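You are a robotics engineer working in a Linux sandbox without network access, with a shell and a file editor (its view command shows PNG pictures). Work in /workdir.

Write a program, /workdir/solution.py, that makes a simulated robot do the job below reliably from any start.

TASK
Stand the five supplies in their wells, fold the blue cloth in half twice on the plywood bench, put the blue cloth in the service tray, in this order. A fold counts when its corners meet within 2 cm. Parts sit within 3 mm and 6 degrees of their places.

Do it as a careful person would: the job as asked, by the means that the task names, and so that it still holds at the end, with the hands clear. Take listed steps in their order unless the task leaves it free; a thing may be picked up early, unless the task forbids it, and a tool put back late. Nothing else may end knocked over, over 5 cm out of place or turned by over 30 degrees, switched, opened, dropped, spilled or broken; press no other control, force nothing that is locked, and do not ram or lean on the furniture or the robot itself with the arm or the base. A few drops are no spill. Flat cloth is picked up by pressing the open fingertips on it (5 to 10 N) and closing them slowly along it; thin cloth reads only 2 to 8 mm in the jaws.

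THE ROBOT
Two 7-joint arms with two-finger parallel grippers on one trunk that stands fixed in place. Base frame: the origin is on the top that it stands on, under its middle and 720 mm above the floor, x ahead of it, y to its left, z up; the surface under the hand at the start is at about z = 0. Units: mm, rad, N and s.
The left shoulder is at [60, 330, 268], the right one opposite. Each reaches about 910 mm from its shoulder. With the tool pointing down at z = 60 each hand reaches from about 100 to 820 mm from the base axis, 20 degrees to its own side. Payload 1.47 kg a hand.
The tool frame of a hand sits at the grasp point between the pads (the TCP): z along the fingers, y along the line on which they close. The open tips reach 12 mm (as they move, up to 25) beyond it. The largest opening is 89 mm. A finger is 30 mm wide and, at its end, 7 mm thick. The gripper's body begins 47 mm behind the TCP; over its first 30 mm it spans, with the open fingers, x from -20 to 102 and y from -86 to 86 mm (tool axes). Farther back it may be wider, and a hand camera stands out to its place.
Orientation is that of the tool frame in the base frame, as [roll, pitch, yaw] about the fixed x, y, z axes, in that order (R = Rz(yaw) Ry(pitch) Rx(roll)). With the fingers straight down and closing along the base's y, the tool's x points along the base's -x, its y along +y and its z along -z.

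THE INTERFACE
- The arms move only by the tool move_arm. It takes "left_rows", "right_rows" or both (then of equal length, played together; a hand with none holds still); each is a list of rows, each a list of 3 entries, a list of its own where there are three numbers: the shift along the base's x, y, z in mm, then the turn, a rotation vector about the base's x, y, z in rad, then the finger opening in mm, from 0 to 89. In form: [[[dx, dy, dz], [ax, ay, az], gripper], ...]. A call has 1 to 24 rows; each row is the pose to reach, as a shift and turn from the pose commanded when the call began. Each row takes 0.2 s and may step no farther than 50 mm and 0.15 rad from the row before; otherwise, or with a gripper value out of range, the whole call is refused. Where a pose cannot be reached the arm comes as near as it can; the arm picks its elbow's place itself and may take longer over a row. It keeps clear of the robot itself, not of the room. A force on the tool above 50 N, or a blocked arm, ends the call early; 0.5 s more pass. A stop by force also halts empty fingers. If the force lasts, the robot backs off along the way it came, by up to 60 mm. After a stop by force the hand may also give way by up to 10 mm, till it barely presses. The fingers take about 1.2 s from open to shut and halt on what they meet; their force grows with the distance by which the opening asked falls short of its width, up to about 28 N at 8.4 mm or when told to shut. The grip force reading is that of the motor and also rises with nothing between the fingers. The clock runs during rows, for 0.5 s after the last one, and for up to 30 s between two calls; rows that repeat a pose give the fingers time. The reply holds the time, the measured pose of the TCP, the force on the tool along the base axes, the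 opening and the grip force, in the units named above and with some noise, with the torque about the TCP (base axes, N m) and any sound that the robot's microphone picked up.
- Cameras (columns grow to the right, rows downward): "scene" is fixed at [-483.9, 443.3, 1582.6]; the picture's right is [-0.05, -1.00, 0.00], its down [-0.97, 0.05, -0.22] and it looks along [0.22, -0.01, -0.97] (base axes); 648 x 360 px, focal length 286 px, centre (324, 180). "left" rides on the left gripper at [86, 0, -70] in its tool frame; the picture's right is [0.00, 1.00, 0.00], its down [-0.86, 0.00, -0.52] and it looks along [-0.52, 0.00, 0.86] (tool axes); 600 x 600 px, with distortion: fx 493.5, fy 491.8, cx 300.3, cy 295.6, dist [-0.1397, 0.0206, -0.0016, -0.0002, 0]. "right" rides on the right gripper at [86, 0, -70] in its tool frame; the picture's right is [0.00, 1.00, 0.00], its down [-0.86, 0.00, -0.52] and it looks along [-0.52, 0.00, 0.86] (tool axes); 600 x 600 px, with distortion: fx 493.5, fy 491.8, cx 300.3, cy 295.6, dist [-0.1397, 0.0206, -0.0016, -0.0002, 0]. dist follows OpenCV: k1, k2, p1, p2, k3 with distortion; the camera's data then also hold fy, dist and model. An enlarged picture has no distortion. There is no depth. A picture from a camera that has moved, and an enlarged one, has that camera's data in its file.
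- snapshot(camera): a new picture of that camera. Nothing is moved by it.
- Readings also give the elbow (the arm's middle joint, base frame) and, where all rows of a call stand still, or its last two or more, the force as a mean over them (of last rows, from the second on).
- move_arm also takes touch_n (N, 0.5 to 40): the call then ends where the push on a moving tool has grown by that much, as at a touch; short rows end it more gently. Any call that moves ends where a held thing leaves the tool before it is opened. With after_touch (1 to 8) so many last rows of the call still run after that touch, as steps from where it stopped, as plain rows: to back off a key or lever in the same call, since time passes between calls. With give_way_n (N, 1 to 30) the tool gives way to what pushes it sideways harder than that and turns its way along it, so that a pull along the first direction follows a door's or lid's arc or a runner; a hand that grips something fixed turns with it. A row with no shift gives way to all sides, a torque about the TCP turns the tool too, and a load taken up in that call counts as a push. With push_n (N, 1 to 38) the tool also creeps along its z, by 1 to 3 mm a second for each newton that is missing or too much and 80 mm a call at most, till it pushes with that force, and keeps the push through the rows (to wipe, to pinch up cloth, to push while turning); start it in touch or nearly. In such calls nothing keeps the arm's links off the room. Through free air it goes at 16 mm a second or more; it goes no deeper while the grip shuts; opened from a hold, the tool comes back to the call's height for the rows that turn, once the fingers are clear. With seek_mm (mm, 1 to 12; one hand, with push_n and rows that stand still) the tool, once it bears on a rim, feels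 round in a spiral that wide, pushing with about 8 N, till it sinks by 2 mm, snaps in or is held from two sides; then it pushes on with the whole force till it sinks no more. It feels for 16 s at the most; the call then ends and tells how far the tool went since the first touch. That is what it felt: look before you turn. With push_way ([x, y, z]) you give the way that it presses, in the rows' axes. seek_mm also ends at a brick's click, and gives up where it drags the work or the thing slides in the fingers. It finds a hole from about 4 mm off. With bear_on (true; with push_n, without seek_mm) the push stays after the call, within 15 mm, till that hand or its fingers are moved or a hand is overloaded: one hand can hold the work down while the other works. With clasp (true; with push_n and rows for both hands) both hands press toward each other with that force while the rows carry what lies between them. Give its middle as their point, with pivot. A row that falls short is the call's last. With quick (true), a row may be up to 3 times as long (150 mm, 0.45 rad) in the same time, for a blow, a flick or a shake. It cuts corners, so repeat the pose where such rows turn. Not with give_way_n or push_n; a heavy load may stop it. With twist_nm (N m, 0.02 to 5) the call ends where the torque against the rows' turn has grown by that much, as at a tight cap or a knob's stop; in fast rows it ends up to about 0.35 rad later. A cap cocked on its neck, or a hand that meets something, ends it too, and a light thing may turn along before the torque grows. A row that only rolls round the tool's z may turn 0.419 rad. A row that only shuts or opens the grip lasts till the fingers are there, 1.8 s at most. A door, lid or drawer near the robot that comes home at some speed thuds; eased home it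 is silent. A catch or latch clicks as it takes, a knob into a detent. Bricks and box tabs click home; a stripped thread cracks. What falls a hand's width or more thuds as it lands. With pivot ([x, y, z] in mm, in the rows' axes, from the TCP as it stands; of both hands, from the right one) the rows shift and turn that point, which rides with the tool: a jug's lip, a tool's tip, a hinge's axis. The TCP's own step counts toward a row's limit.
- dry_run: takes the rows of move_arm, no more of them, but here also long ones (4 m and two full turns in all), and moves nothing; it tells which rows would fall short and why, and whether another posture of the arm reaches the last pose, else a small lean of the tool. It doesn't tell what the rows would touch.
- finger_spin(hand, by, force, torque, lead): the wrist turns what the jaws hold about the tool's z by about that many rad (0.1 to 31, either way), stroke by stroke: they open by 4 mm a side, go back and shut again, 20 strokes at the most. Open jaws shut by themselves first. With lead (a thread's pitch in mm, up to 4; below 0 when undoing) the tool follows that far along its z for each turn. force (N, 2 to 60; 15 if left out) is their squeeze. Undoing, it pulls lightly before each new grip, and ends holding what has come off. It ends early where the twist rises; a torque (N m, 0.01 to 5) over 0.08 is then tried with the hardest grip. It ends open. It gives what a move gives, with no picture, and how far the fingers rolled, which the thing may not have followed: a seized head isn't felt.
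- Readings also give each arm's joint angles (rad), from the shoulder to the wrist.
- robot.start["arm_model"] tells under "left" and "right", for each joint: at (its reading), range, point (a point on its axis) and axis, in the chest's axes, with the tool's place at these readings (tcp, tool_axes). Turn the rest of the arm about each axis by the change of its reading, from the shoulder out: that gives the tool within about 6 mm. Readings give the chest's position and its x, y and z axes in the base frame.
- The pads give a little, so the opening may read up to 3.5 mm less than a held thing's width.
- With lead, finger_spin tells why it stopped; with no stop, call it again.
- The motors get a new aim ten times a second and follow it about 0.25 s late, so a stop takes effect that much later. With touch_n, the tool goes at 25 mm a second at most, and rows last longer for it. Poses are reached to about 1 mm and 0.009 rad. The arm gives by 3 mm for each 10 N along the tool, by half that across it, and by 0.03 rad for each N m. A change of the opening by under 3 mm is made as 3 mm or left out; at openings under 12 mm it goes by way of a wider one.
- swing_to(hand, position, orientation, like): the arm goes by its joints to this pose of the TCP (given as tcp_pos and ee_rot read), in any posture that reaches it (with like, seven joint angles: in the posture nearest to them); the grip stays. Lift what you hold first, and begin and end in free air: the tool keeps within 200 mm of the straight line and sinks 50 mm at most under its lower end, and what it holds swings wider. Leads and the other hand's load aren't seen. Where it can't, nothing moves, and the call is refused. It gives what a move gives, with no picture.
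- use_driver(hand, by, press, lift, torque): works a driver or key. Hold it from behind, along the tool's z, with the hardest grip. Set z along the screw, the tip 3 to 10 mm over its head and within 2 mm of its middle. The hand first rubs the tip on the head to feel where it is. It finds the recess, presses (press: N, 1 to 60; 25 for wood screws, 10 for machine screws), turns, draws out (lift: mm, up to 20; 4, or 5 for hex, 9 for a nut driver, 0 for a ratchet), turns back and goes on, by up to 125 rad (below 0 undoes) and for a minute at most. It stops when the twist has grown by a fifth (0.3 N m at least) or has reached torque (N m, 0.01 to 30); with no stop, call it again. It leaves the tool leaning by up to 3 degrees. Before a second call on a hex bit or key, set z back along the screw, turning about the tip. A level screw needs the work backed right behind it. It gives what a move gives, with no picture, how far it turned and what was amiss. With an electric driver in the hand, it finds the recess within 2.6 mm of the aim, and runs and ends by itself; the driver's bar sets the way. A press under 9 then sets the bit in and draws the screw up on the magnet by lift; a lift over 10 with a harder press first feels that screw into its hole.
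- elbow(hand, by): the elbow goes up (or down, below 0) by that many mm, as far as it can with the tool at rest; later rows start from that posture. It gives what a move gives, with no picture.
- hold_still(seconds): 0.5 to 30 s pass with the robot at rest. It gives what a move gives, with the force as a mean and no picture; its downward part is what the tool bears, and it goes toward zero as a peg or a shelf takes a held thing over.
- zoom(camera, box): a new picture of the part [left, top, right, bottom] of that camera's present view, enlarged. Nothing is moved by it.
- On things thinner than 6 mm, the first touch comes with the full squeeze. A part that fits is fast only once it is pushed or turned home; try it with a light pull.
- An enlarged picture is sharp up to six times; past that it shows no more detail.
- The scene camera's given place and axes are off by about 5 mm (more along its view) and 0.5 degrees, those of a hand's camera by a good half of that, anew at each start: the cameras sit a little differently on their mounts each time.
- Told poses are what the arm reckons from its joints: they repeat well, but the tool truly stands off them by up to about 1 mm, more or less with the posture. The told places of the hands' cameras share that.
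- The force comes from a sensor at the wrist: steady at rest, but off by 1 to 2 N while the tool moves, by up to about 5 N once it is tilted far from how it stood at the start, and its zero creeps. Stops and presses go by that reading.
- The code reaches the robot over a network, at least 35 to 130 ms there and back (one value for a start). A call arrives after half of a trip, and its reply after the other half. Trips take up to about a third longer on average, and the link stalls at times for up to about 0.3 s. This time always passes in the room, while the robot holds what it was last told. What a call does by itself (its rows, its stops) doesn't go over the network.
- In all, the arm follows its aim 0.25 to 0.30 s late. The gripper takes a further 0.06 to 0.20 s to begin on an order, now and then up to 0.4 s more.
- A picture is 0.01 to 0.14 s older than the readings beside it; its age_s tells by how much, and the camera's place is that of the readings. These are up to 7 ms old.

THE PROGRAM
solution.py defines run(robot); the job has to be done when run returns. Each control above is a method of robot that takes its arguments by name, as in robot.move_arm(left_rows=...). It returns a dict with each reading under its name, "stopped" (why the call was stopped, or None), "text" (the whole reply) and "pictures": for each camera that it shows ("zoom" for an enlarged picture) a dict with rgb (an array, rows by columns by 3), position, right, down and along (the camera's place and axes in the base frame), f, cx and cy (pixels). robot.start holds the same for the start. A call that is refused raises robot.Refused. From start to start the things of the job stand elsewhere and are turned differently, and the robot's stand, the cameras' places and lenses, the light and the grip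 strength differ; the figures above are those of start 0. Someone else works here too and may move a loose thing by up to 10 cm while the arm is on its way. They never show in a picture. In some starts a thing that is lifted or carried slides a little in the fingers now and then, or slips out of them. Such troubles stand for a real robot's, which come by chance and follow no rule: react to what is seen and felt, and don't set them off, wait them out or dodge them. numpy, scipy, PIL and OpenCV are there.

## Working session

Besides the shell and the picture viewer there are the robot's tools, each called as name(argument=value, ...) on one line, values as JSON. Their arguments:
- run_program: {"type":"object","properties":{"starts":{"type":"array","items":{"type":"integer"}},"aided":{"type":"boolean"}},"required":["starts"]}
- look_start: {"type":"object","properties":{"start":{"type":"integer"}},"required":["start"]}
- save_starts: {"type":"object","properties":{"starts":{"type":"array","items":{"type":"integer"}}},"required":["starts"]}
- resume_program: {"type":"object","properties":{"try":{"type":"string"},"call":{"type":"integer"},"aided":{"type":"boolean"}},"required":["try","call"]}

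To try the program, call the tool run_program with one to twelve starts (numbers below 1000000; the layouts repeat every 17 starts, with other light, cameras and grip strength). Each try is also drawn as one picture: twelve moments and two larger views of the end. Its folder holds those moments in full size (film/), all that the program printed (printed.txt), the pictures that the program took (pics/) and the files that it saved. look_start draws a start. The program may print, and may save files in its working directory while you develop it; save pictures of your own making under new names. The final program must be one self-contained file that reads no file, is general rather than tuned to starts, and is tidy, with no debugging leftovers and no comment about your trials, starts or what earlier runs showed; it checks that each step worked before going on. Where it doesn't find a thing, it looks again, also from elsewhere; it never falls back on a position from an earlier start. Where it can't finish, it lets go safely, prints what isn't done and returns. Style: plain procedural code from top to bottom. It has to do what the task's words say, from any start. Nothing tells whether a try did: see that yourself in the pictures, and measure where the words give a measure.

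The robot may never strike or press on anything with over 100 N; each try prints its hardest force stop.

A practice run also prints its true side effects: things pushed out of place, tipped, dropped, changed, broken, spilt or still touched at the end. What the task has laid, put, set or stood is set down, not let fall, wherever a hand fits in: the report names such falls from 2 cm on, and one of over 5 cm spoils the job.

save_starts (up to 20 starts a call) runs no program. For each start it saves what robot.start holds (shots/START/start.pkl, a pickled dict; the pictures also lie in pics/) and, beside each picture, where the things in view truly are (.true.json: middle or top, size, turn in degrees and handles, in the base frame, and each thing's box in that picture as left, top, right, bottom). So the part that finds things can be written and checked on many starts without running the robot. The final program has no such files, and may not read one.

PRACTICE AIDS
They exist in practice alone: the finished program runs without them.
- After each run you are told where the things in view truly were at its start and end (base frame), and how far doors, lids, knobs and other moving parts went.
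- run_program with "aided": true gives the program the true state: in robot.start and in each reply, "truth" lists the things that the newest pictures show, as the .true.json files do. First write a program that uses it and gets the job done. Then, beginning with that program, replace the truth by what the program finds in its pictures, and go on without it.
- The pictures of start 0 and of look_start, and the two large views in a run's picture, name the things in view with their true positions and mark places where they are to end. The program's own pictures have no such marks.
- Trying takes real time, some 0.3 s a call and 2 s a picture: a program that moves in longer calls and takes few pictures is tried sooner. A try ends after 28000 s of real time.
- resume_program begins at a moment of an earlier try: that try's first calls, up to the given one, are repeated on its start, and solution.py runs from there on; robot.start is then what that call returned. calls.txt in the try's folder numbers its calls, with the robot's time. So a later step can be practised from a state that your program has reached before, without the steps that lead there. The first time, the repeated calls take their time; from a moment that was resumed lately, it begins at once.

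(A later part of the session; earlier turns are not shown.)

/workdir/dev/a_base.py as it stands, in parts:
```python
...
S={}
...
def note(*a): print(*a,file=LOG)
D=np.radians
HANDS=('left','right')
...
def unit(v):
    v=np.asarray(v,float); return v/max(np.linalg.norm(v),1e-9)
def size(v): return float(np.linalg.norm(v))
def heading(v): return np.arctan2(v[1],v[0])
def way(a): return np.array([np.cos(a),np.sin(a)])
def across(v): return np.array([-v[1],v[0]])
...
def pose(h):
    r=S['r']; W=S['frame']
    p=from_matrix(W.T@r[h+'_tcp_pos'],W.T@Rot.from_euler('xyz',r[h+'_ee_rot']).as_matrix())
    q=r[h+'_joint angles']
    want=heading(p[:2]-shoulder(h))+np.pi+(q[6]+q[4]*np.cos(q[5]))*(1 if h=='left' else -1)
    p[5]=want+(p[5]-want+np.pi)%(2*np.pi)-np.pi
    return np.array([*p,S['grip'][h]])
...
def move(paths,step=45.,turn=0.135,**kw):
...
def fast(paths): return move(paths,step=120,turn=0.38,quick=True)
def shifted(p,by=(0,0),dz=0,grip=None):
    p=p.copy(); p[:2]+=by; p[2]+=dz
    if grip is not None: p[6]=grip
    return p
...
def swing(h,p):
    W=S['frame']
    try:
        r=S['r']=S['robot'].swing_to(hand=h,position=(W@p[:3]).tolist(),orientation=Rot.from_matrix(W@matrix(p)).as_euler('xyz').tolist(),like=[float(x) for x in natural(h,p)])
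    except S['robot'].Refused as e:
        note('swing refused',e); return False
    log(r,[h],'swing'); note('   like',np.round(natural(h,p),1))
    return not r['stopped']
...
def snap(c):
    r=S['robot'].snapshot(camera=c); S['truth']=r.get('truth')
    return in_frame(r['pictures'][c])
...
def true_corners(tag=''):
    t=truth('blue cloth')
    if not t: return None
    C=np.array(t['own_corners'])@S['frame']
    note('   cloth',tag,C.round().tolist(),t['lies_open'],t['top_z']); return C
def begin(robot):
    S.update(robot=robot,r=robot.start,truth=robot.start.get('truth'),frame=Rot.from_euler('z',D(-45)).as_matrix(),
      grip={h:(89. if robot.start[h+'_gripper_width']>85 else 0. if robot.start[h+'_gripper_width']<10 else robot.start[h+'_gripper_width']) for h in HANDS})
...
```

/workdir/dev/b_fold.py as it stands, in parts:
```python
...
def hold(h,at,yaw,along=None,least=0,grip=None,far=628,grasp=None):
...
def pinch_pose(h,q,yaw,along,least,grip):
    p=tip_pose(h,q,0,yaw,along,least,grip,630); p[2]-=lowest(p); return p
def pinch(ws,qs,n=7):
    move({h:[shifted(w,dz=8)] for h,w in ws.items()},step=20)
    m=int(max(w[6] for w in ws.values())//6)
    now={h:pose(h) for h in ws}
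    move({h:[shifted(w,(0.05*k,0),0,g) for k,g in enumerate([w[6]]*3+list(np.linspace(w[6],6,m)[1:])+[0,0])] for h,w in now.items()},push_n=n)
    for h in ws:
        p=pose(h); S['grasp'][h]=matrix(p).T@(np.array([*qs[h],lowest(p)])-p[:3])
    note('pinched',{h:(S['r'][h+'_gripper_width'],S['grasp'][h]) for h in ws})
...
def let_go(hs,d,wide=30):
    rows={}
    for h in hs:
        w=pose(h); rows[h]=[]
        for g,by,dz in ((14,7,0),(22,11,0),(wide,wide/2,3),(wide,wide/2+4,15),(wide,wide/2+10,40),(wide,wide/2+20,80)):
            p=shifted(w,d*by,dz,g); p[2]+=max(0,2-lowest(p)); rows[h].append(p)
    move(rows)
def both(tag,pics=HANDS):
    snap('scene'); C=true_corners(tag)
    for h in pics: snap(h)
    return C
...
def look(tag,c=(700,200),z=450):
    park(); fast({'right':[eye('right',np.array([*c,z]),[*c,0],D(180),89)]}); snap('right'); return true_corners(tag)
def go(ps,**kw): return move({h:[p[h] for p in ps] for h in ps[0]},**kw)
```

```bash
cd /workdir; cat runs/018_start15/log.txt | cut -c1-200; ls runs/018_start15/pics/*.png | tail -12; cat dev/mont.py
```

```text
   cloth start [[520.0, 342.0, 3.0], [837.0, 368.0, 8.0], [892.0, 50.0, 1.0], [560.0, 17.0, 4.0]] 0.99 10.0
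swing refused it found no way there; nothing moved
swing refused it found no way there; nothing moved
 132.4  l [559.2 181.7  87. ] l[13.  2.] y186 F[-0.6  0.6  0.3] w36.9 q[0.7, 1.1, 0.5, 0.8, -0.6, 1.1, 0.4]
 132.4  r [845.7 210.6  84.5] l[0. 0.] y186 F[-0.1  0.4  0.2] w35.7 q[2.6, -1.1, -2.3, 0.9, -0.7, 1.3, 0.8]
 133.7  l [558.  180.8  33.3] l[12.  1.] y186 F[-0.1  0.5 -0.2] w36.9 q[0.7, 1.2, 0.5, 0.9, -0.6, 1.0, 0.5]
 133.7  r [846.2 211.1  32.6] l[-0. -0.] y186 F[ 0.1  0.5 -0.2] w35.7 q[2.6, -1.2, -2.4, 0.9, -0.8, 1.2, 0.8]
 145.1  l [562.9 181.   29.2] l[13.  1.] y186 F[-0.8  0.7  7.9] w2.3 q[0.7, 1.2, 0.5, 0.8, -0.6, 1.0, 0.4]
 145.1  r [848.4 212.   26.3] l[ 0. -0.] y186 F[-0.3  0.7  6.9] w2.3 q[2.6, -1.2, -2.4, 0.9, -0.8, 1.2, 0.8]
pinched {'left': (2.3, array([-14.2,  -1.2,  23.6])), 'right': (2.3, array([-2.7,  0.7, 24.5]))}
   cloth pinched [[523.0, 327.0, 3.0], [842.0, 353.0, 8.0], [894.0, 66.0, 1.0], [561.0, 31.0, 4.0]] 0.9 16.0
 148.0  l [559.1 182.5 192.6] l[12.  1.] y186 F[-0.2  0.6 -0.2] w2.3 q[0.8, 1.1, 0.4, 0.5, -0.4, 1.4, 0.3]
 148.0  r [844.2 210.2 209.4] l[ 0. -0.] y186 F[-0.1  0.6  0. ] w2.3 q[2.8, -1.1, -2.4, 0.4, -0.7, 1.7, 0.6]
    >> left hand out of reach, approached as far as the arm can: row 7 (row 7: the arm is stretched; short by 19.0 mm and 0.0 rad)
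 152.0  l [681.9 315.3 201.5] l[57.  3.] y115 F[-1.2  2.2  0. ] w2.3 q[0.5, 1.1, 0.4, 0.9, -0.8, 0.2, -0.7]
 152.0  r [826.6  62.5 208.8] l[-0.  0.] y115 F[-0.1  0.6 -0.6] w2.3 q[2.3, -0.6, -2.4, 1.4, -0.4, 1.3, 1.8]
   cloth hang [[703.0, 349.0, 38.0], [836.0, 57.0, 39.0], [824.0, 33.0, 32.0], [687.0, 332.0, 35.0]] 0.09 197.0
 154.7  l [526.2 237.2  31.9] l[15. -0.] y115 F[-0.1  0.4 -0.3] w2.3 q[0.5, 1.0, 0.5, 1.3, -0.6, 0.7, -0.7]
 154.7  r [652.7 -17.5  33.3] l[ 0. -0.] y115 F[0.5 0.2 0.7] w2.3 q[2.0, -0.3, -2.4, 2.4, -0.4, 0.5, 1.9]
   cloth down [[661.0, 326.0, 4.0], [783.0, 29.0, 20.0], [779.0, 9.0, 1.0], [659.0, 321.0, 2.0]] 0.49 23.0
 156.8  l [493.4 222.2 111.1] l[15. -0.] y115 F[-0.7  0.8 -0.9] w29.6 q[0.4, 0.8, 0.6, 1.5, -0.6, 0.8, -0.7]
 156.8  r [620.1 -32.4 113.1] l[ 0. -0.] y115 F[-0.1  0.2  0. ] w29.6 q[1.9, 0.2, -2.3, 2.5, 0.2, 0.7, 1.4]
 158.2  l [201.2 380.1 330.1] l[21. -0.] y180 F[-0.8  1.  -0.4] w39.9 q[-0.1, -0.6, 0.4, 2.3, 0.5, 1.1, -0.6]
 159.7  r [622.8 149.5 346.3] l[31.  0.] y180 F[ 0.1  0.6 -0.3] w88.5 q[2.2, 0.4, -2.2, 2.1, -0.0, 0.9, 0.8]
   cloth fold1 [[653.0, 325.0, 3.0], [779.0, 31.0, 22.0], [779.0, 11.0, 1.0], [651.0, 320.0, 2.0]] 0.5 24.0
pairs 4.582575694955823 28.86173937932364
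runs/018_start15/pics/077_right.png
runs/018_start15/pics/084_scene.png
runs/018_start15/pics/085_left.png
runs/018_start15/pics/086_right.png
runs/018_start15/pics/089_scene.png
runs/018_start15/pics/090_left.png
runs/018_start15/pics/091_right.png
runs/018_start15/pics/093_scene.png
runs/018_start15/pics/094_left.png
runs/018_start15/pics/095_right.png
runs/018_start15/pics/099_right.png
import sys,glob
from PIL import Image,ImageDraw
def mont(files,out='/tmp/m.png',cols=3,sz=600):
    n=len(files); rows=(n+cols-1)//cols
    W=Image.new('RGB',(sz*min(cols,n),sz*rows))
    for i,f in enumerate(files):
        im=Image.open(f).convert('RGB'); s=sz/max(im.size); im=im.resize((int(im.width*s),int(im.height*s)),Image.LANCZOS)
        ImageDraw.Draw(im).text((3,3),'/'.join(f.split('/')[-3:]).replace('pics/','')[:40],fill=(255,255,0))
        W.paste(im,((i%cols)*sz,(i//cols)*sz))
    W.save(out)
if __name__=='__main__':
    mont(sys.argv[3:],cols=int(sys.argv[1]),sz=int(sys.argv[2]))
```

```bash
cd /workdir; P=runs/018_start15/pics; python3 dev/mont.py 2 560 $P/090_left.png $P/091_right.png $P/095_right.png $P/099_right.png; cat runs/018_start15/calls.txt | tail -25 | cut -c1-150
```

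```text
51 124.7 s snapshot
52 126.6 s move_arm
53 127.9 s move_arm
54 129.3 s move_arm
55 130.1 s move_arm
56 130.2 s snapshot
57 132.4 s move_arm
58 133.7 s move_arm
59 145.1 s move_arm
60 145.2 s snapshot
61 145.3 s snapshot
62 145.4 s snapshot
63 148.0 s move_arm
64 152.0 s move_arm
65 152.1 s snapshot
66 152.1 s snapshot
67 152.2 s snapshot
68 154.7 s move_arm
69 154.8 s snapshot
70 154.8 s snapshot
71 154.9 s snapshot
72 156.8 s move_arm
73 158.2 s move_arm
74 159.7 s move_arm
75 159.8 s snapshot
```

View /tmp/m.png

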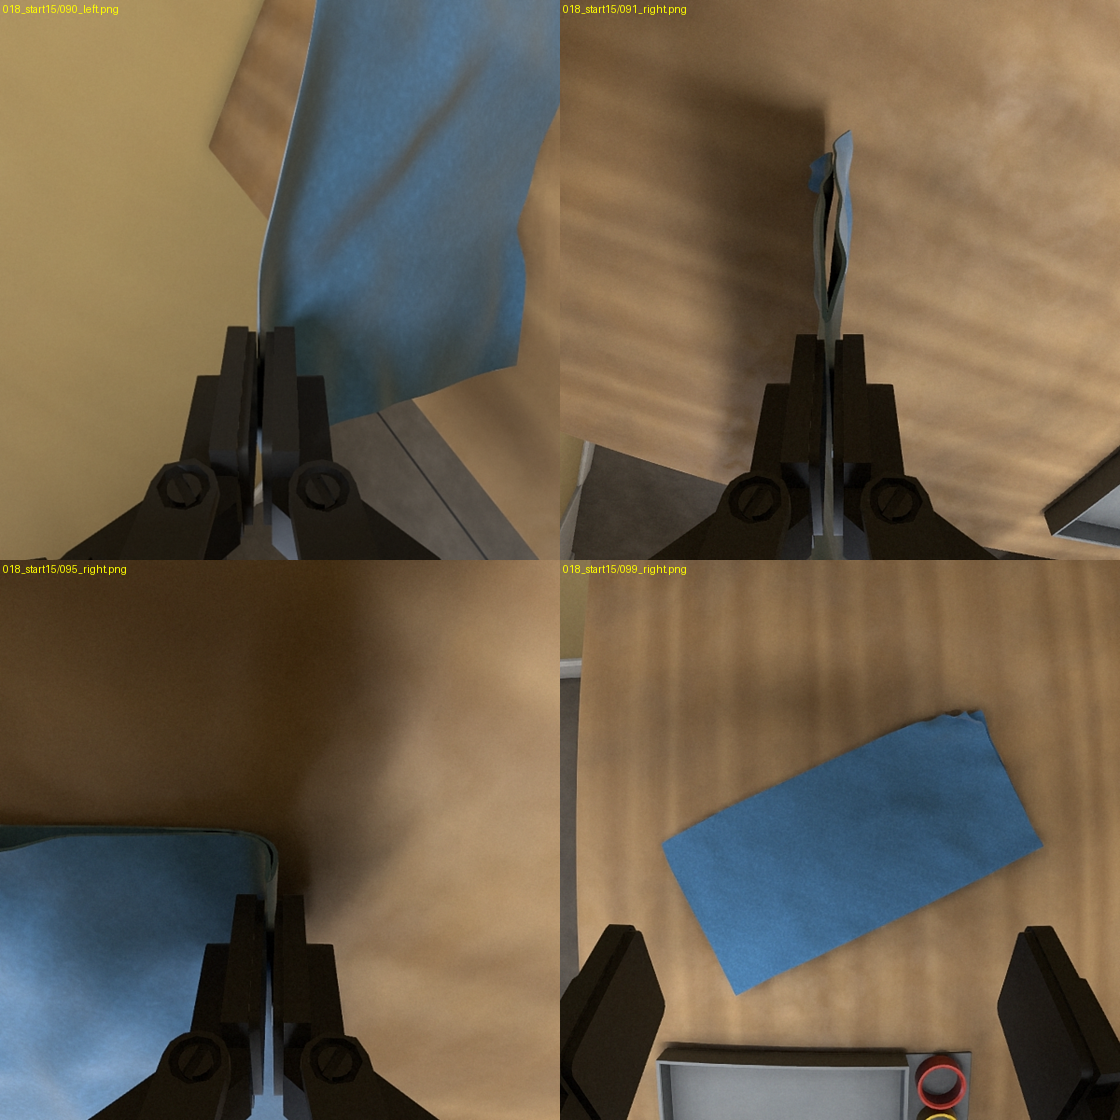

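```bash
cd /workdir; cat > dev/exp.py <<'EOF'

def run(robot):
    begin(robot); S['grasp']={}
    snap('scene'); C=true_corners('start')
    A=(C[0,:2]+C[3,:2])/2; B=C[2,:2]; e=unit(B-A); n2=across(e); M=(A+B)/2
    qs={'left':M-n2*(164-14),'right':M-n2*18}
    ws={'left':pinch_pose('left',qs['left'],heading(-n2),n2,15,36),'right':pinch_pose('right',qs['right'],heading(-n2),-n2,0,88)}
    swing('right',shifted(ws['right'],dz=150))
    fast({h:[shifted(w,dz=130)] for h,w in ws.items()})
    fast({h:[shifted(w,dz=50)] for h,w in ws.items()})
    pinch(ws,qs); both('pinched')
    span=size(qs['left']-qs['right'])
    def pair(L,th,z,least=15): return {'left':hold('left',(*L,z),th+np.pi,least=least),'right':hold('right',(*(L+way(th)*span),z),th+np.pi)}
    L0=qs['left']; th=heading(n2)
    go([pair(L0,th,z,25) for z in (60,120,180)],step=30)
    both('lifted')
    E=np.array([560,300.]); n=way(D(90))
    go([pair(E-n*230,0,180)],step=35)
    both('hang')
    go([pair(E-n*190,0,140),pair(E-n*70,0,58),pair(E,0,10)],step=35)
    both('down')
    let_go(HANDS,n)
    C=look('fold2',(640,220),350)
    note('spread',max(size(a-b) for a in C for b in C))
EOF
cat dev/a_base.py dev/b_fold.py dev/exp.py > solution.py; python3 -c "import solution"; rm -f log.txt
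```

```text
(no output)
```

resume_program(try="018_start15", call=75, aided=true)

```text
start 15: the program ran to its end; ended at 189 s after 25 calls; force stops 0; side effects: none; picture: runs/019_start15/film.png
truly, at the start (base frame, mm): contact spray can middle [216.0, 65.0, 62.0], turned -113.0 degrees; flux bottle middle [114.0, 159.0, 47.0], turned 14.0 degrees; solder tube middle [125.0, 67.0, 47.0], turned 105.0 degrees; glue tube middle [171.0, 123.0, 42.0], turned 141.0 degrees; paste jar middle [237.0, 149.0, 36.0], turned 62.0 degrees; blue cloth middle [558.0, -431.0, 22.0], its own corners [[617.0, -528.0, 10.0], [620.0, -424.0, 1.0], [548.0, -343.0, 1.0], [523.0, -533.0, 2.0]], 20% lying open; plywood bench top [134.0, -149.0, 0.0], turned 135.0 degrees; service tray top [371.0, -82.0, 4.0], turned 135.0 degrees; service tray middle [346.0, -106.0, 15.0], turned 135.0 degrees; supplies mat middle [197.0, 119.0, 6.0], turned 135.0 degrees
truly, at the end (base frame, mm): contact spray can middle [216.0, 65.0, 62.0], turned -113.0 degrees; flux bottle middle [114.0, 159.0, 47.0], turned 14.0 degrees; solder tube middle [125.0, 67.0, 47.0], turned 105.0 degrees; glue tube middle [171.0, 123.0, 42.0], turned 141.0 degrees; paste jar middle [237.0, 149.0, 36.0], turned 62.0 degrees; blue cloth middle [635.0, -280.0, 7.0], its own corners [[659.0, -385.0, 1.0], [642.0, -378.0, 12.0], [621.0, -393.0, 1.0], [638.0, -385.0, 1.0]], 26% lying open; plywood bench top [134.0, -149.0, 0.0], turned 135.0 degrees; service tray top [371.0, -82.0, 4.0], turned 135.0 degrees; service tray middle [346.0, -106.0, 15.0], turned 135.0 degrees; supplies mat middle [197.0, 119.0, 6.0], turned 135.0 degrees
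```

```bash
cd /workdir; cat runs/019_start15/log.txt | cut -c1-200; python3 dev/mont.py 3 440 $(ls runs/019_start15/pics/*.png | grep -v scene | tail -9)
```

```text
   cloth start [[663.0, 326.0, 3.0], [789.0, 30.0, 10.0], [798.0, 16.0, 1.0], [657.0, 320.0, 1.0]] 0.51 14.0
 157.7 swing r [712.6 162.4 162.6] l[ 0. -0.] y204 F[-0.2  0.8  0.3] w88.9 q[0.1, 0.4, -0.2, 1.8, 0.1, 1.0, 0.2]
   like [-0.1  0.4  0.   1.7  0.   1.3  0.3]
 160.2  l [586.5 104.5 154.5] l[30. 13.] y204 F[-1.1  0.8 -0.9] w37.6 q[0.8, 1.1, 0.6, 0.8, -1.1, 1.0, 1.1]
 160.2  r [712.1 161.4 142.2] l[-0. -0.] y204 F[0.1 0.6 0.1] w88.9 q[0.1, 0.4, -0.2, 1.8, 0.1, 1.0, 0.2]
 161.9  l [588.2 108.3  78.9] l[30. 14.] y204 F[-0.9  1.5 -0.8] w37.6 q[0.8, 1.2, 0.6, 0.9, -1.2, 0.9, 1.2]
 161.9  r [712.2 162.1  62.1] l[0. 0.] y204 F[0.1 0.6 0.2] w88.9 q[0.0, 0.5, -0.2, 1.9, 0.1, 0.8, 0.2]
 164.5  l [587.3 105.9  31.9] l[30. 13.] y204 F[-1.   1.  -0.2] w32.7 q[0.8, 1.3, 0.6, 0.8, -1.2, 0.9, 1.2]
 164.5  r [712.  162.   20.6] l[-0.  0.] y204 F[0.1 0.6 0. ] w88.9 q[0.0, 0.6, -0.2, 1.9, 0.1, 0.7, 0.2]
 176.1  l [595.8 107.6  31. ] l[30. 13.] y204 F[-2.1  1.1  7.7] w3.0 q[0.9, 1.3, 0.6, 0.8, -1.2, 0.9, 1.2]
 176.1  r [714.7 163.7  27.5] l[0. 0.] y204 F[-0.8  0.4  7.1] w8.4 q[0.0, 0.6, -0.2, 1.9, 0.1, 0.7, 0.2]
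pinched {'left': (3.0, array([-17. ,  -2.1,  20. ])), 'right': (8.4, array([-3.1,  0.6, 24.6]))}
   cloth pinched [[704.0, 291.0, 4.0], [791.0, 80.0, 10.0], [803.0, 65.0, 1.0], [698.0, 288.0, 1.0]] 0.42 30.0
 178.7  l [593.5 116.2 197.1] l[30. -7.] y204 F[-0.6  1.1 -0.4] w2.7 q[0.6, 1.0, 0.8, 1.0, -0.9, 0.9, 1.0]
 178.7  r [712.9 161.5 199.7] l[-0. -1.] y204 F[-0.4  0.2 -0.4] w8.4 q[0.1, 0.3, -0.2, 1.7, 0.1, 1.1, 0.2]
   cloth lifted [[740.0, 205.0, 60.0], [746.0, 161.0, 66.0], [742.0, 184.0, 43.0], [747.0, 186.0, 54.0]] 0.08 202.0
 180.3  l [567.6  70.6 205.5] l[24. -6.] y180 F[-0.2  1.2 -0.1] w2.7 q[0.7, 1.1, 0.9, 0.9, -0.9, 1.0, 0.6]
 180.3  r [695.3  71.3 205.4] l[-0. -0.] y180 F[-0.1  0.2 -0.6] w8.0 q[0.0, 0.1, -0.3, 2.0, 0.0, 1.1, 0.5]
   cloth hang [[743.0, 90.0, 65.0], [724.0, 55.0, 71.0], [731.0, 71.0, 47.0], [737.0, 69.0, 59.0]] 0.08 207.0
 183.1  l [572.2 299.   37.4] l[18. -0.] y180 F[-11.6   1.6   4.9] w2.7 q[0.4, 1.3, 0.8, 1.0, -1.0, 0.9, 0.3]
 183.1  r [700.5 296.2  32.5] l[-2.  0.] y180 F[11.  -0.8 -3.2] w8.0 q[0.2, 0.8, -0.1, 1.4, 0.1, 1.0, 0.8]
   cloth down [[744.0, 195.0, 1.0], [725.0, 182.0, 12.0], [725.0, 162.0, 1.0], [730.0, 180.0, 1.0]] 0.24 34.0
 185.3  l [572.3 333.9 115.9] l[18.  0.] y180 F[-12.2   1.2   2.8] w30.0 q[0.3, 1.1, 0.9, 0.9, -0.9, 1.0, 0.2]
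 185.3  r [701.3 330.8 111.3] l[-2.  0.] y180 F[11.7 -0.1 -3.3] w29.6 q[0.2, 0.9, -0.1, 1.1, 0.1, 1.2, 0.8]
 187.1  l [198.8 378.6 328. ] l[18.  0.] y180 F[-0.2  0.9  0.7] w39.9 q[-1.5, 0.9, 2.3, 2.3, -0.7, 1.2, 0.3]
 189.0  r [603.4 220.4 245. ] l[31.  0.] y180 F[-0.1  0.4  0.4] w88.9 q[0.6, 0.0, -0.4, 2.1, -0.6, 0.8, 1.4]
   cloth fold2 [[738.0, 194.0, 1.0], [721.0, 187.0, 12.0], [717.0, 161.0, 1.0], [723.0, 179.0, 1.0]] 0.26 39.0
spread 38.83297567789515
```

View /tmp/m.png

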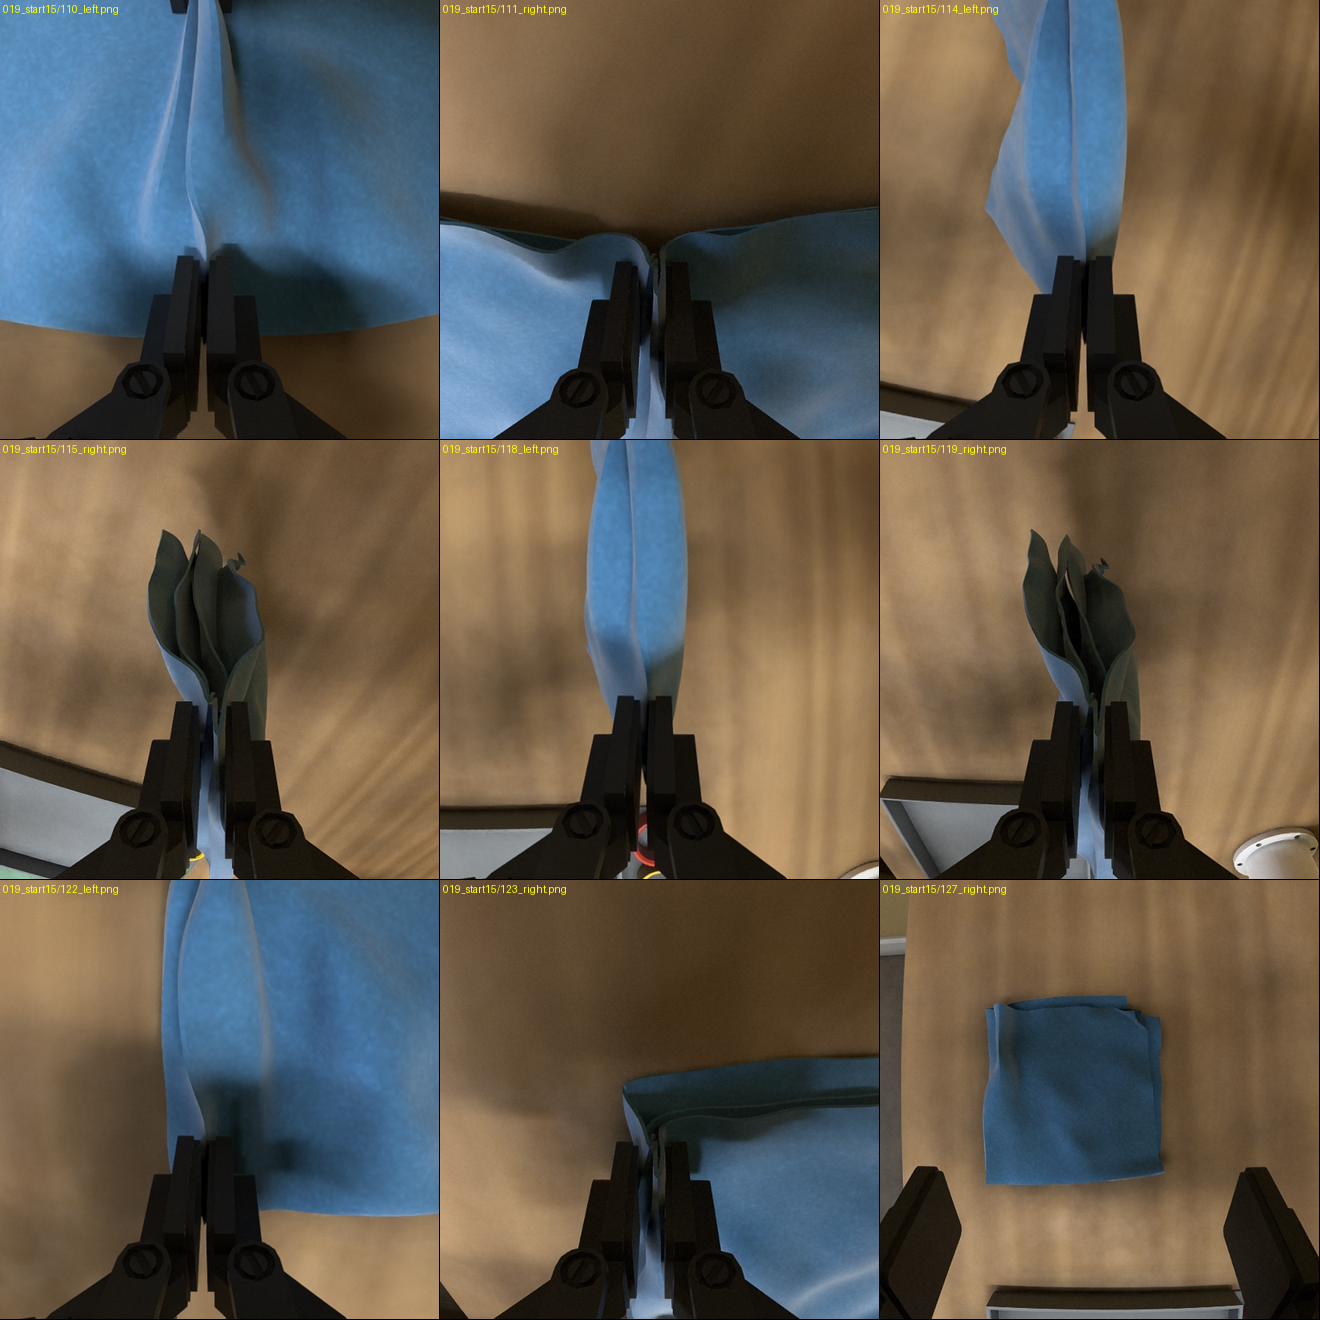

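```bash
cd /workdir; cat > dev/exp.py <<'EOF'

def run(robot):
    begin(robot); S['grasp']={}
    first=True
    for k,(at,w0,n) in enumerate([(165,36,7),(50,36,16),(260,44,7),(105,44,16),(215,28,10),(140,36,28)]):
        snap('scene'); C=true_corners()
        A=(C[0,:2]+C[3,:2])/2; B=C[2,:2]; e=unit(B-A); n2=across(e)
        q=A+e*at-n2*20
        w=pinch_pose('right',q,heading(-n2),-n2,0,w0)
        if first: swing('right',shifted(w,dz=150)); first=False
        fast({'right':[shifted(w,dz=50)]})
        pinch({'right':w},{'right':q},n)
        p=pose('right'); move({'right':[shifted(p,(0,0),25)]},step=20)
        S['robot'].zoom(camera='right',box=[150,200,450,500])
        note('RES',at,w0,n,S['r']['right_gripper_width'])
        move({'right':[shifted(p,dz=1)]},step=20)
        p=pose('right'); gs=list(np.arange(14,w0,8))+[w0,w0+8]
        move({'right':[shifted(p,(0.05*i,0),0,g) for i,g in enumerate([0,0]+gs)]},push_n=5)
        move({'right':[shifted(pose('right'),dz=60)]})
        S['robot'].zoom(camera='right',box=[50,50,550,550])
    snap('scene'); true_corners()
EOF
cat dev/a_base.py dev/b_fold.py dev/exp.py > solution.py; python3 -c "import solution"; rm -f log.txt
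```

```text
(no output)
```

resume_program(try="018_start15", call=75, aided=true)

```text
start 15: the program ran to its end; ended at 250 s after 62 calls; force stops 0; side effects: none; picture: runs/020_start15/film.png
truly, at the start (base frame, mm): contact spray can middle [216.0, 65.0, 62.0], turned -113.0 degrees; flux bottle middle [114.0, 159.0, 47.0], turned 14.0 degrees; solder tube middle [125.0, 67.0, 47.0], turned 105.0 degrees; glue tube middle [171.0, 123.0, 42.0], turned 141.0 degrees; paste jar middle [237.0, 149.0, 36.0], turned 62.0 degrees; blue cloth middle [558.0, -431.0, 22.0], its own corners [[617.0, -528.0, 10.0], [620.0, -424.0, 1.0], [548.0, -343.0, 1.0], [523.0, -533.0, 2.0]], 20% lying open; plywood bench top [134.0, -149.0, 0.0], turned 135.0 degrees; service tray top [371.0, -82.0, 4.0], turned 135.0 degrees; service tray middle [346.0, -106.0, 15.0], turned 135.0 degrees; supplies mat middle [197.0, 119.0, 6.0], turned 135.0 degrees
truly, at the end (base frame, mm): contact spray can middle [216.0, 65.0, 62.0], turned -113.0 degrees; flux bottle middle [114.0, 159.0, 47.0], turned 14.0 degrees; solder tube middle [125.0, 67.0, 47.0], turned 105.0 degrees; glue tube middle [171.0, 123.0, 42.0], turned 141.0 degrees; paste jar middle [237.0, 149.0, 36.0], turned 62.0 degrees; blue cloth middle [628.0, -382.0, 4.0], its own corners [[759.0, -279.0, 4.0], [655.0, -531.0, 11.0], [651.0, -557.0, 1.0], [757.0, -263.0, 1.0]], 49% lying open; plywood bench top [134.0, -149.0, 0.0], turned 135.0 degrees; service tray top [371.0, -82.0, 4.0], turned 135.0 degrees; supplies mat middle [197.0, 119.0, 6.0], turned 135.0 degrees; service tray middle [346.0, -106.0, 15.0], turned 135.0 degrees
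```

```bash
cd /workdir; grep -E "RES|cloth|pinched" runs/020_start15/log.txt | cut -c1-200; python3 dev/mont.py 4 330 $(ls runs/020_start15/pics/*.png | grep zoom | tail -12)
```

```text
   cloth  [[663.0, 326.0, 3.0], [789.0, 30.0, 10.0], [798.0, 16.0, 1.0], [657.0, 320.0, 1.0]] 0.51 14.0
pinched {'right': (3.0, array([-2.3,  0.4, 24.6]))}
RES 165 36 7 3.0
   cloth  [[673.0, 324.0, 4.0], [803.0, 56.0, 11.0], [815.0, 42.0, 1.0], [665.0, 321.0, 1.0]] 0.49 16.0
pinched {'right': (6.5, array([-6.1,  0.6, 24.5]))}
RES 50 36 16 2.3
   cloth  [[677.0, 332.0, 3.0], [803.0, 55.0, 11.0], [815.0, 40.0, 1.0], [667.0, 336.0, 1.0]] 0.51 14.0
pinched {'right': (7.2, array([-3.8, -2.1, 24.5]))}
RES 260 44 7 4.2
   cloth  [[697.0, 322.0, 3.0], [809.0, 52.0, 12.0], [827.0, 45.0, 1.0], [687.0, 327.0, 1.0]] 0.5 17.0
pinched {'right': (8.4, array([-5.4,  5.4, 24.6]))}
RES 105 44 16 2.7
   cloth  [[722.0, 322.0, 4.0], [818.0, 78.0, 11.0], [833.0, 55.0, 1.0], [710.0, 334.0, 1.0]] 0.48 34.0
pinched {'right': (0.0, array([-3.8, -2. , 24.6]))}
RES 215 28 10 0.0
   cloth  [[719.0, 327.0, 4.0], [825.0, 74.0, 11.0], [840.0, 52.0, 1.0], [706.0, 340.0, 1.0]] 0.49 30.0
pinched {'right': (10.6, array([-9.8,  1.2, 24.5]))}
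RES 140 36 28 10.3
   cloth  [[734.0, 339.0, 4.0], [839.0, 88.0, 11.0], [854.0, 66.0, 1.0], [721.0, 349.0, 1.0]] 0.49 19.0
```

View /tmp/m.png

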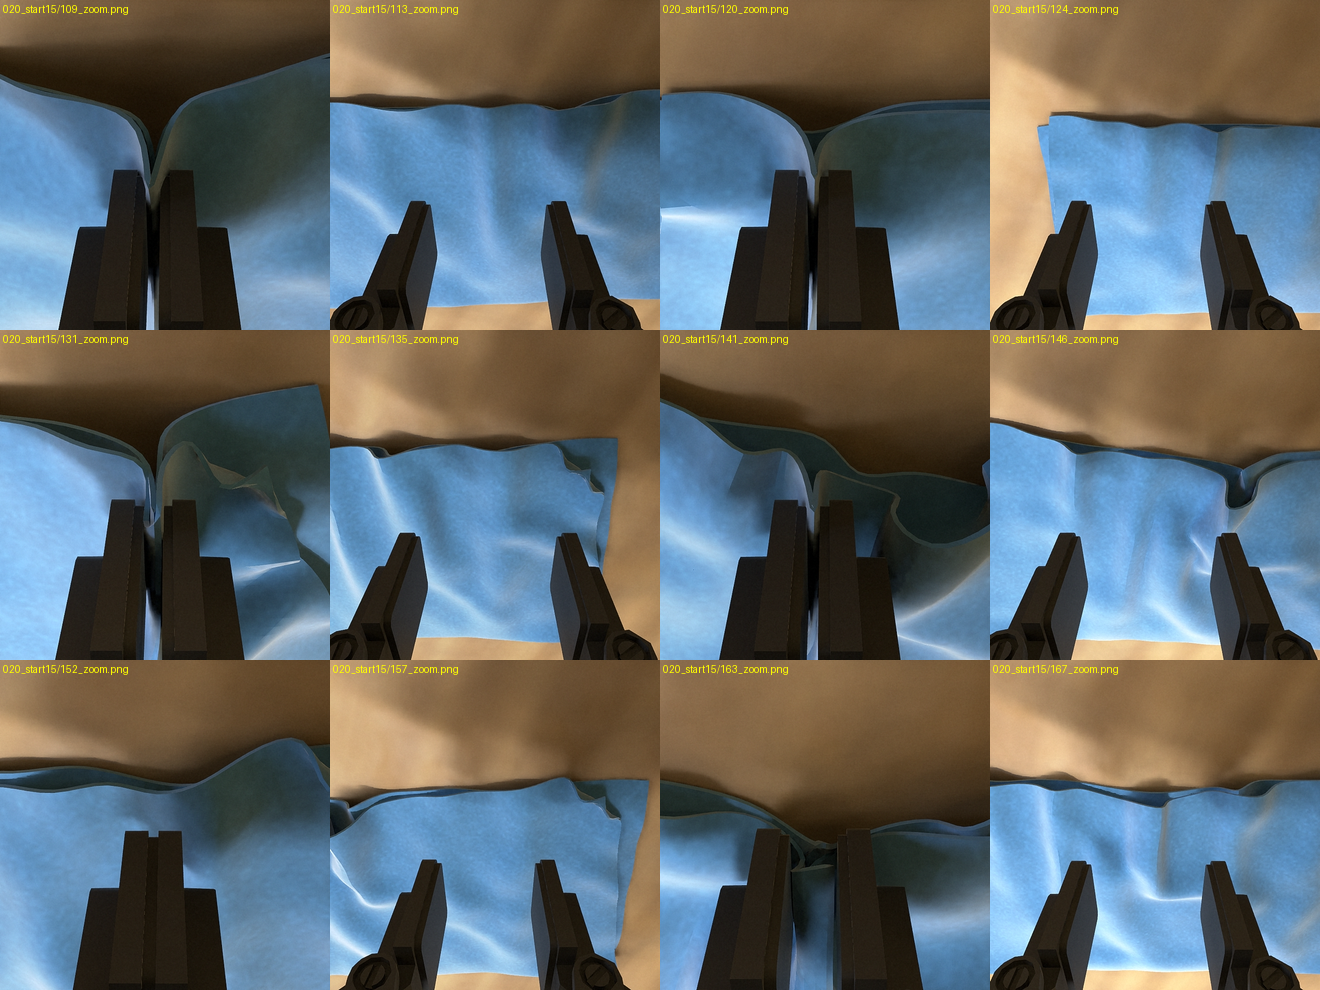

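```bash
cd /workdir; sed -i 's/enumerate(\[(165,36,7).*\]):/enumerate([(165,44,5),(90,44,3),(225,40,7),(130,48,5),(60,36,4),(190,44,7),(110,52,3),(160,40,2)]):/; s/shifted(p,(0,0),25)/shifted(p,(0,0),40)/; /box=\[50,50,550,550\]/d' dev/exp.py; cat dev/a_base.py dev/b_fold.py dev/exp.py > solution.py; python3 -c "import solution"; rm -f log.txt
```

```text
(no output)
```

resume_program(try="018_start15", call=75, aided=true)

```text
start 15: the program ran to its end; ended at 288 s after 74 calls; force stops 0; side effects: none; picture: runs/021_start15/film.png
truly, at the start (base frame, mm): contact spray can middle [216.0, 65.0, 62.0], turned -113.0 degrees; flux bottle middle [114.0, 159.0, 47.0], turned 14.0 degrees; solder tube middle [125.0, 67.0, 47.0], turned 105.0 degrees; glue tube middle [171.0, 123.0, 42.0], turned 141.0 degrees; paste jar middle [237.0, 149.0, 36.0], turned 62.0 degrees; blue cloth middle [558.0, -431.0, 22.0], its own corners [[617.0, -528.0, 10.0], [620.0, -424.0, 1.0], [548.0, -343.0, 1.0], [523.0, -533.0, 2.0]], 20% lying open; plywood bench top [134.0, -149.0, 0.0], turned 135.0 degrees; service tray top [371.0, -82.0, 4.0], turned 135.0 degrees; service tray middle [346.0, -106.0, 15.0], turned 135.0 degrees; supplies mat middle [197.0, 119.0, 6.0], turned 135.0 degrees
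truly, at the end (base frame, mm): contact spray can middle [216.0, 65.0, 62.0], turned -113.0 degrees; flux bottle middle [114.0, 159.0, 47.0], turned 14.0 degrees; solder tube middle [125.0, 67.0, 47.0], turned 105.0 degrees; glue tube middle [171.0, 123.0, 42.0], turned 141.0 degrees; paste jar middle [237.0, 149.0, 36.0], turned 62.0 degrees; blue cloth middle [622.0, -366.0, 4.0], its own corners [[753.0, -265.0, 1.0], [663.0, -496.0, 8.0], [653.0, -537.0, 1.0], [746.0, -281.0, 1.0]], 48% lying open; plywood bench top [134.0, -149.0, 0.0], turned 135.0 degrees; service tray top [371.0, -82.0, 4.0], turned 135.0 degrees; supplies mat middle [197.0, 119.0, 6.0], turned 135.0 degrees; service tray middle [346.0, -106.0, 15.0], turned 135.0 degrees
```

```bash
cd /workdir; grep -E "RES|cloth|pinched" runs/021_start15/log.txt | cut -c1-200; python3 dev/mont.py 4 330 $(ls runs/021_start15/pics/*.png | grep zoom | tail -8)
```

```text
   cloth  [[663.0, 326.0, 3.0], [789.0, 30.0, 10.0], [798.0, 16.0, 1.0], [657.0, 320.0, 1.0]] 0.51 14.0
pinched {'right': (3.0, array([-1.7, -0.1, 24.5]))}
RES 165 44 5 3.0
   cloth  [[689.0, 315.0, 4.0], [799.0, 55.0, 11.0], [811.0, 42.0, 1.0], [681.0, 313.0, 1.0]] 0.48 22.0
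pinched {'right': (9.9, array([-1.1,  0.1, 24.5]))}
RES 90 44 3 9.5
   cloth  [[697.0, 320.0, 3.0], [800.0, 57.0, 11.0], [812.0, 42.0, 1.0], [687.0, 320.0, 1.0]] 0.48 19.0
pinched {'right': (6.5, array([-3.2, -1.3, 24.6]))}
RES 225 40 7 2.3
   cloth  [[695.0, 323.0, 3.0], [797.0, 74.0, 7.0], [817.0, 46.0, 1.0], [685.0, 323.0, 1.0]] 0.48 19.0
pinched {'right': (7.6, array([-1.2,  3. , 24.6]))}
RES 130 48 5 7.6
   cloth  [[692.0, 332.0, 4.0], [805.0, 88.0, 7.0], [822.0, 57.0, 1.0], [683.0, 331.0, 1.0]] 0.48 17.0
pinched {'right': (8.0, array([-2.1, -0.7, 24.6]))}
RES 60 36 4 7.6
   cloth  [[699.0, 339.0, 3.0], [809.0, 89.0, 7.0], [824.0, 56.0, 1.0], [686.0, 341.0, 1.0]] 0.49 17.0
pinched {'right': (2.7, array([-2.4, -1. , 24.6]))}
RES 190 44 7 2.7
   cloth  [[711.0, 337.0, 3.0], [817.0, 100.0, 7.0], [837.0, 63.0, 1.0], [698.0, 339.0, 1.0]] 0.48 21.0
pinched {'right': (6.5, array([-0.5,  2.7, 24.6]))}
RES 110 52 3 4.9
   cloth  [[721.0, 344.0, 1.0], [817.0, 125.0, 7.0], [839.0, 90.0, 1.0], [726.0, 326.0, 1.0]] 0.47 30.0
pinched {'right': (4.2, array([ 0. ,  0.1, 24.5]))}
RES 160 40 2 4.2
   cloth  [[720.0, 345.0, 1.0], [820.0, 118.0, 8.0], [841.0, 82.0, 1.0], [726.0, 329.0, 1.0]] 0.48 26.0
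```

View /tmp/m.png

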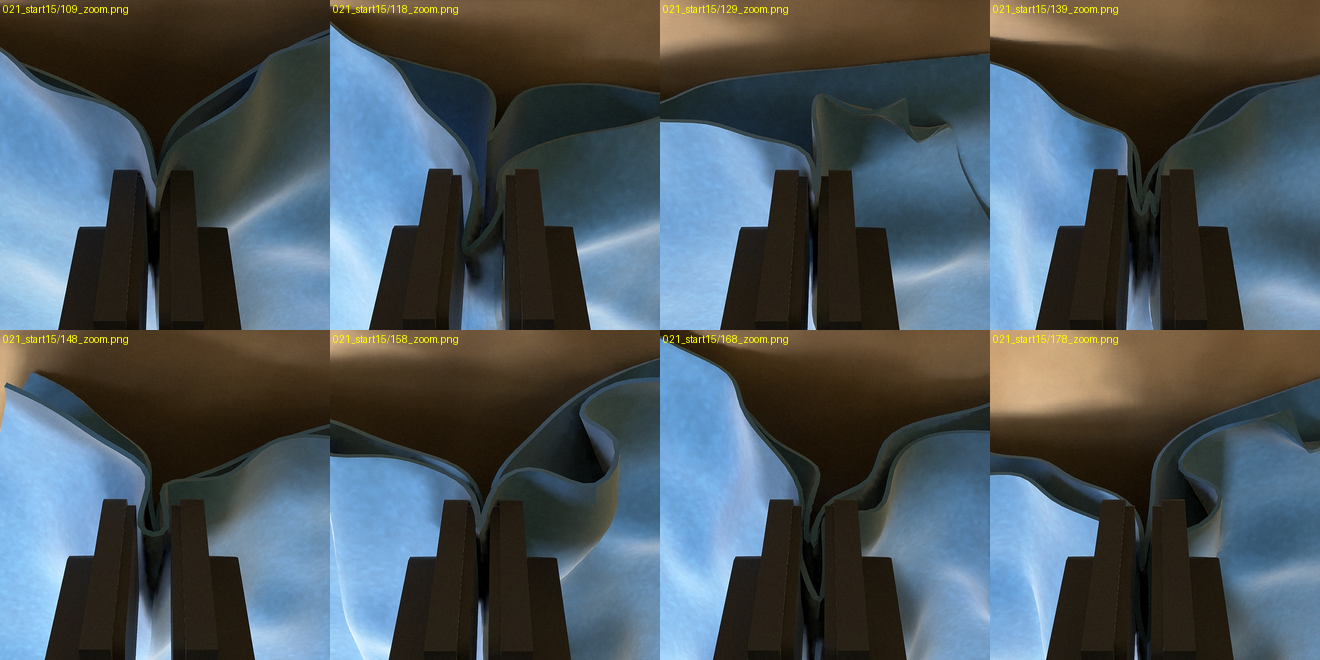

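```bash
cd /workdir; cat > dev/exp.py <<'EOF'

def run(robot):
    begin(robot); S['grasp']={}
    snap('scene'); C=true_corners('start')
    A=(C[0,:2]+C[3,:2])/2; B=C[2,:2]; e=unit(B-A); n2=across(e); M=(A+B)/2
    qs={'left':M-n2*(164-12),'right':M-n2*17}
    ws={'left':pinch_pose('left',qs['left'],heading(-n2),n2,30,40),'right':pinch_pose('right',qs['right'],heading(-n2),-n2,0,40)}
    swing('right',shifted(ws['right'],dz=150))
    fast({h:[shifted(w,dz=130)] for h,w in ws.items()})
    fast({h:[shifted(w,dz=50)] for h,w in ws.items()})
    pinch(ws,qs,5); both('pinched')
    span=size(qs['left']-qs['right'])
    def pair(L,th,z,least=32): return {'left':hold('left',(*L,z),th+np.pi,least=least),'right':hold('right',(*(L+way(th)*span),z),th+np.pi,-way(th),6)}
    L0=qs['left']; th=heading(n2)
    go([pair(L0,th,z) for z in (60,120,180)],step=30)
    both('lifted')
    E=np.array([560,300.]); n=way(D(90))
    go([pair(E-n*230,0,180)],step=35)
    go([pair(E-n*190,0,140),pair(E-n*70,0,58),pair(E,0,10)],step=35)
    both('down')
    let_go(HANDS,n)
    C=look('fold2',(640,220),350)
    note('spread',max(size(a-b) for a in C for b in C))
EOF
cat dev/a_base.py dev/b_fold.py dev/exp.py > solution.py; python3 -c "import solution"; rm -f log.txt
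```

```text
(no output)
```

resume_program(try="018_start15", call=75, aided=true)

```text
start 15: the program ran to its end; ended at 184 s after 22 calls; force stops 0; side effects: none; picture: runs/022_start15/film.png
truly, at the start (base frame, mm): contact spray can middle [216.0, 65.0, 62.0], turned -113.0 degrees; flux bottle middle [114.0, 159.0, 47.0], turned 14.0 degrees; solder tube middle [125.0, 67.0, 47.0], turned 105.0 degrees; glue tube middle [171.0, 123.0, 42.0], turned 141.0 degrees; paste jar middle [237.0, 149.0, 36.0], turned 62.0 degrees; blue cloth middle [558.0, -431.0, 22.0], its own corners [[617.0, -528.0, 10.0], [620.0, -424.0, 1.0], [548.0, -343.0, 1.0], [523.0, -533.0, 2.0]], 20% lying open; plywood bench top [134.0, -149.0, 0.0], turned 135.0 degrees; service tray top [371.0, -82.0, 4.0], turned 135.0 degrees; service tray middle [346.0, -106.0, 15.0], turned 135.0 degrees; supplies mat middle [197.0, 119.0, 6.0], turned 135.0 degrees
truly, at the end (base frame, mm): contact spray can middle [216.0, 65.0, 62.0], turned -113.0 degrees; flux bottle middle [114.0, 159.0, 47.0], turned 14.0 degrees; solder tube middle [125.0, 67.0, 47.0], turned 105.0 degrees; glue tube middle [171.0, 123.0, 42.0], turned 141.0 degrees; paste jar middle [237.0, 149.0, 36.0], turned 62.0 degrees; blue cloth middle [592.0, -282.0, 6.0], its own corners [[619.0, -397.0, 1.0], [609.0, -386.0, 8.0], [506.0, -373.0, 1.0], [563.0, -305.0, 1.0]], 31% lying open; plywood bench top [134.0, -149.0, 0.0], turned 135.0 degrees; service tray top [371.0, -82.0, 4.0], turned 135.0 degrees; service tray middle [346.0, -106.0, 15.0], turned 135.0 degrees; supplies mat middle [197.0, 119.0, 6.0], turned 135.0 degrees
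```

```bash
cd /workdir; tail -22 runs/022_start15/log.txt | cut -c1-150; python3 dev/mont.py 4 330 $(ls runs/022_start15/pics/*.png | grep -v scene | tail -7); tail -3 runs/022_start15/calls.txt
```

```text
 160.9  l [585.6 103.9  76.7] l[30. 13.] y204 F[-1.1  0.6 -1.4] w40.7 q[0.8, 1.2, 0.6, 0.9, -1.2, 0.9, 1.2]
 160.9  r [713.1 162.   74.3] l[-0.  0.] y204 F[-0.1  0.5 -0.3] w39.9 q[0.0, 0.5, -0.2, 1.8, 0.1, 0.8, 0.2]
 162.2  l [585.3 105.2  32.1] l[30. 13.] y204 F[-1.1  1.2 -0.5] w40.7 q[0.8, 1.3, 0.6, 0.9, -1.2, 0.9, 1.3]
 162.2  r [713.2 162.9  32.6] l[ 0. -0.] y204 F[0.1 0.4 0. ] w39.9 q[0.0, 0.6, -0.2, 1.8, 0.1, 0.7, 0.2]
 170.8  l [590.8 106.6  30.5] l[30. 13.] y204 F[-1.3  1.6  5.3] w6.1 q[0.8, 1.3, 0.6, 0.8, -1.2, 0.9, 1.2]
 170.8  r [714.2 164.1  27.1] l[ 0. -0.] y204 F[-0.8  0.8  4.9] w2.3 q[0.0, 0.6, -0.2, 1.8, 0.1, 0.7, 0.2]
pinched {'left': (6.1, array([-14.4,  -0.9,  21.7])), 'right': (2.3, array([-1.7,  1.1, 24.5]))}
   cloth pinched [[671.0, 310.0, 3.0], [788.0, 48.0, 11.0], [798.0, 34.0, 1.0], [665.0, 306.0, 1.0]] 0.47 19.0
 173.8  l [589.1 115.3 199.6] l[31. -7.] y204 F[-0.6  1.2 -0.2] w3.0 q[0.5, 1.0, 0.9, 1.0, -0.9, 0.8, 1.0]
 173.8  r [715.5 163.6 200.8] l[-6. -3.] y204 F[0.1 0.5 0. ] w2.3 q[0.0, 0.4, -0.2, 1.5, 0.1, 1.3, 0.2]
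   cloth lifted [[732.0, 183.0, 25.0], [713.0, 161.0, 35.0], [692.0, 101.0, 1.0], [638.0, 177.0, 1.0]] 0.1 191.0
 175.4  l [561.2  73.  204.9] l[31. -8.] y180 F[-0.4  1.8 -0.2] w2.7 q[0.5, 1.0, 0.9, 1.2, -1.0, 0.8, 0.7]
 175.4  r [699.1  71.2 203.3] l[-6. -0.] y180 F[-0.3  0.6 -0.3] w2.3 q[-0.0, 0.2, -0.3, 1.9, 0.1, 1.2, 0.5]
 178.2  l [561.2 298.8  37.9] l[32.  1.] y180 F[-0.7  0.6  2.3] w3.0 q[0.2, 1.1, 0.7, 1.4, -1.2, 0.5, 0.6]
 178.2  r [699.8 300.4  35.5] l[-6.  0.] y180 F[-0.   0.4  0. ] w2.3 q[0.1, 0.9, -0.1, 1.3, 0.2, 1.1, 0.7]
   cloth down [[718.0, 157.0, 1.0], [703.0, 157.0, 8.0], [622.0, 94.0, 1.0], [613.0, 182.0, 1.0]] 0.29 28.0
 181.0  l [560.5 332.6 116.7] l[32.  1.] y180 F[-0.7  1.4 -0.2] w30.0 q[0.1, 1.0, 0.8, 1.4, -1.1, 0.6, 0.5]
 181.0  r [700.  335.7 114.5] l[-6.  0.] y180 F[-0.   0.7 -0.1] w29.6 q[0.1, 0.9, -0.1, 1.0, 0.2, 1.3, 0.8]
 182.5  l [199.6 379.9 329. ] l[21.  0.] y180 F[-1.   1.   0.5] w39.9 q[-1.5, 0.9, 2.3, 2.3, -0.7, 1.2, 0.3]
 183.8  r [602.5 219.2 246.5] l[31.  1.] y180 F[ 0.1  0.  -0.1] w88.9 q[0.6, -0.0, -0.4, 2.1, -0.6, 0.8, 1.4]
   cloth fold2 [[718.0, 157.0, 1.0], [704.0, 158.0, 8.0], [622.0, 94.0, 1.0], [614.0, 182.0, 1.0]] 0.31 29.0
spread 115.52056094046632
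95 182.5 s move_arm
96 183.8 s move_arm
97 183.9 s snapshot
```

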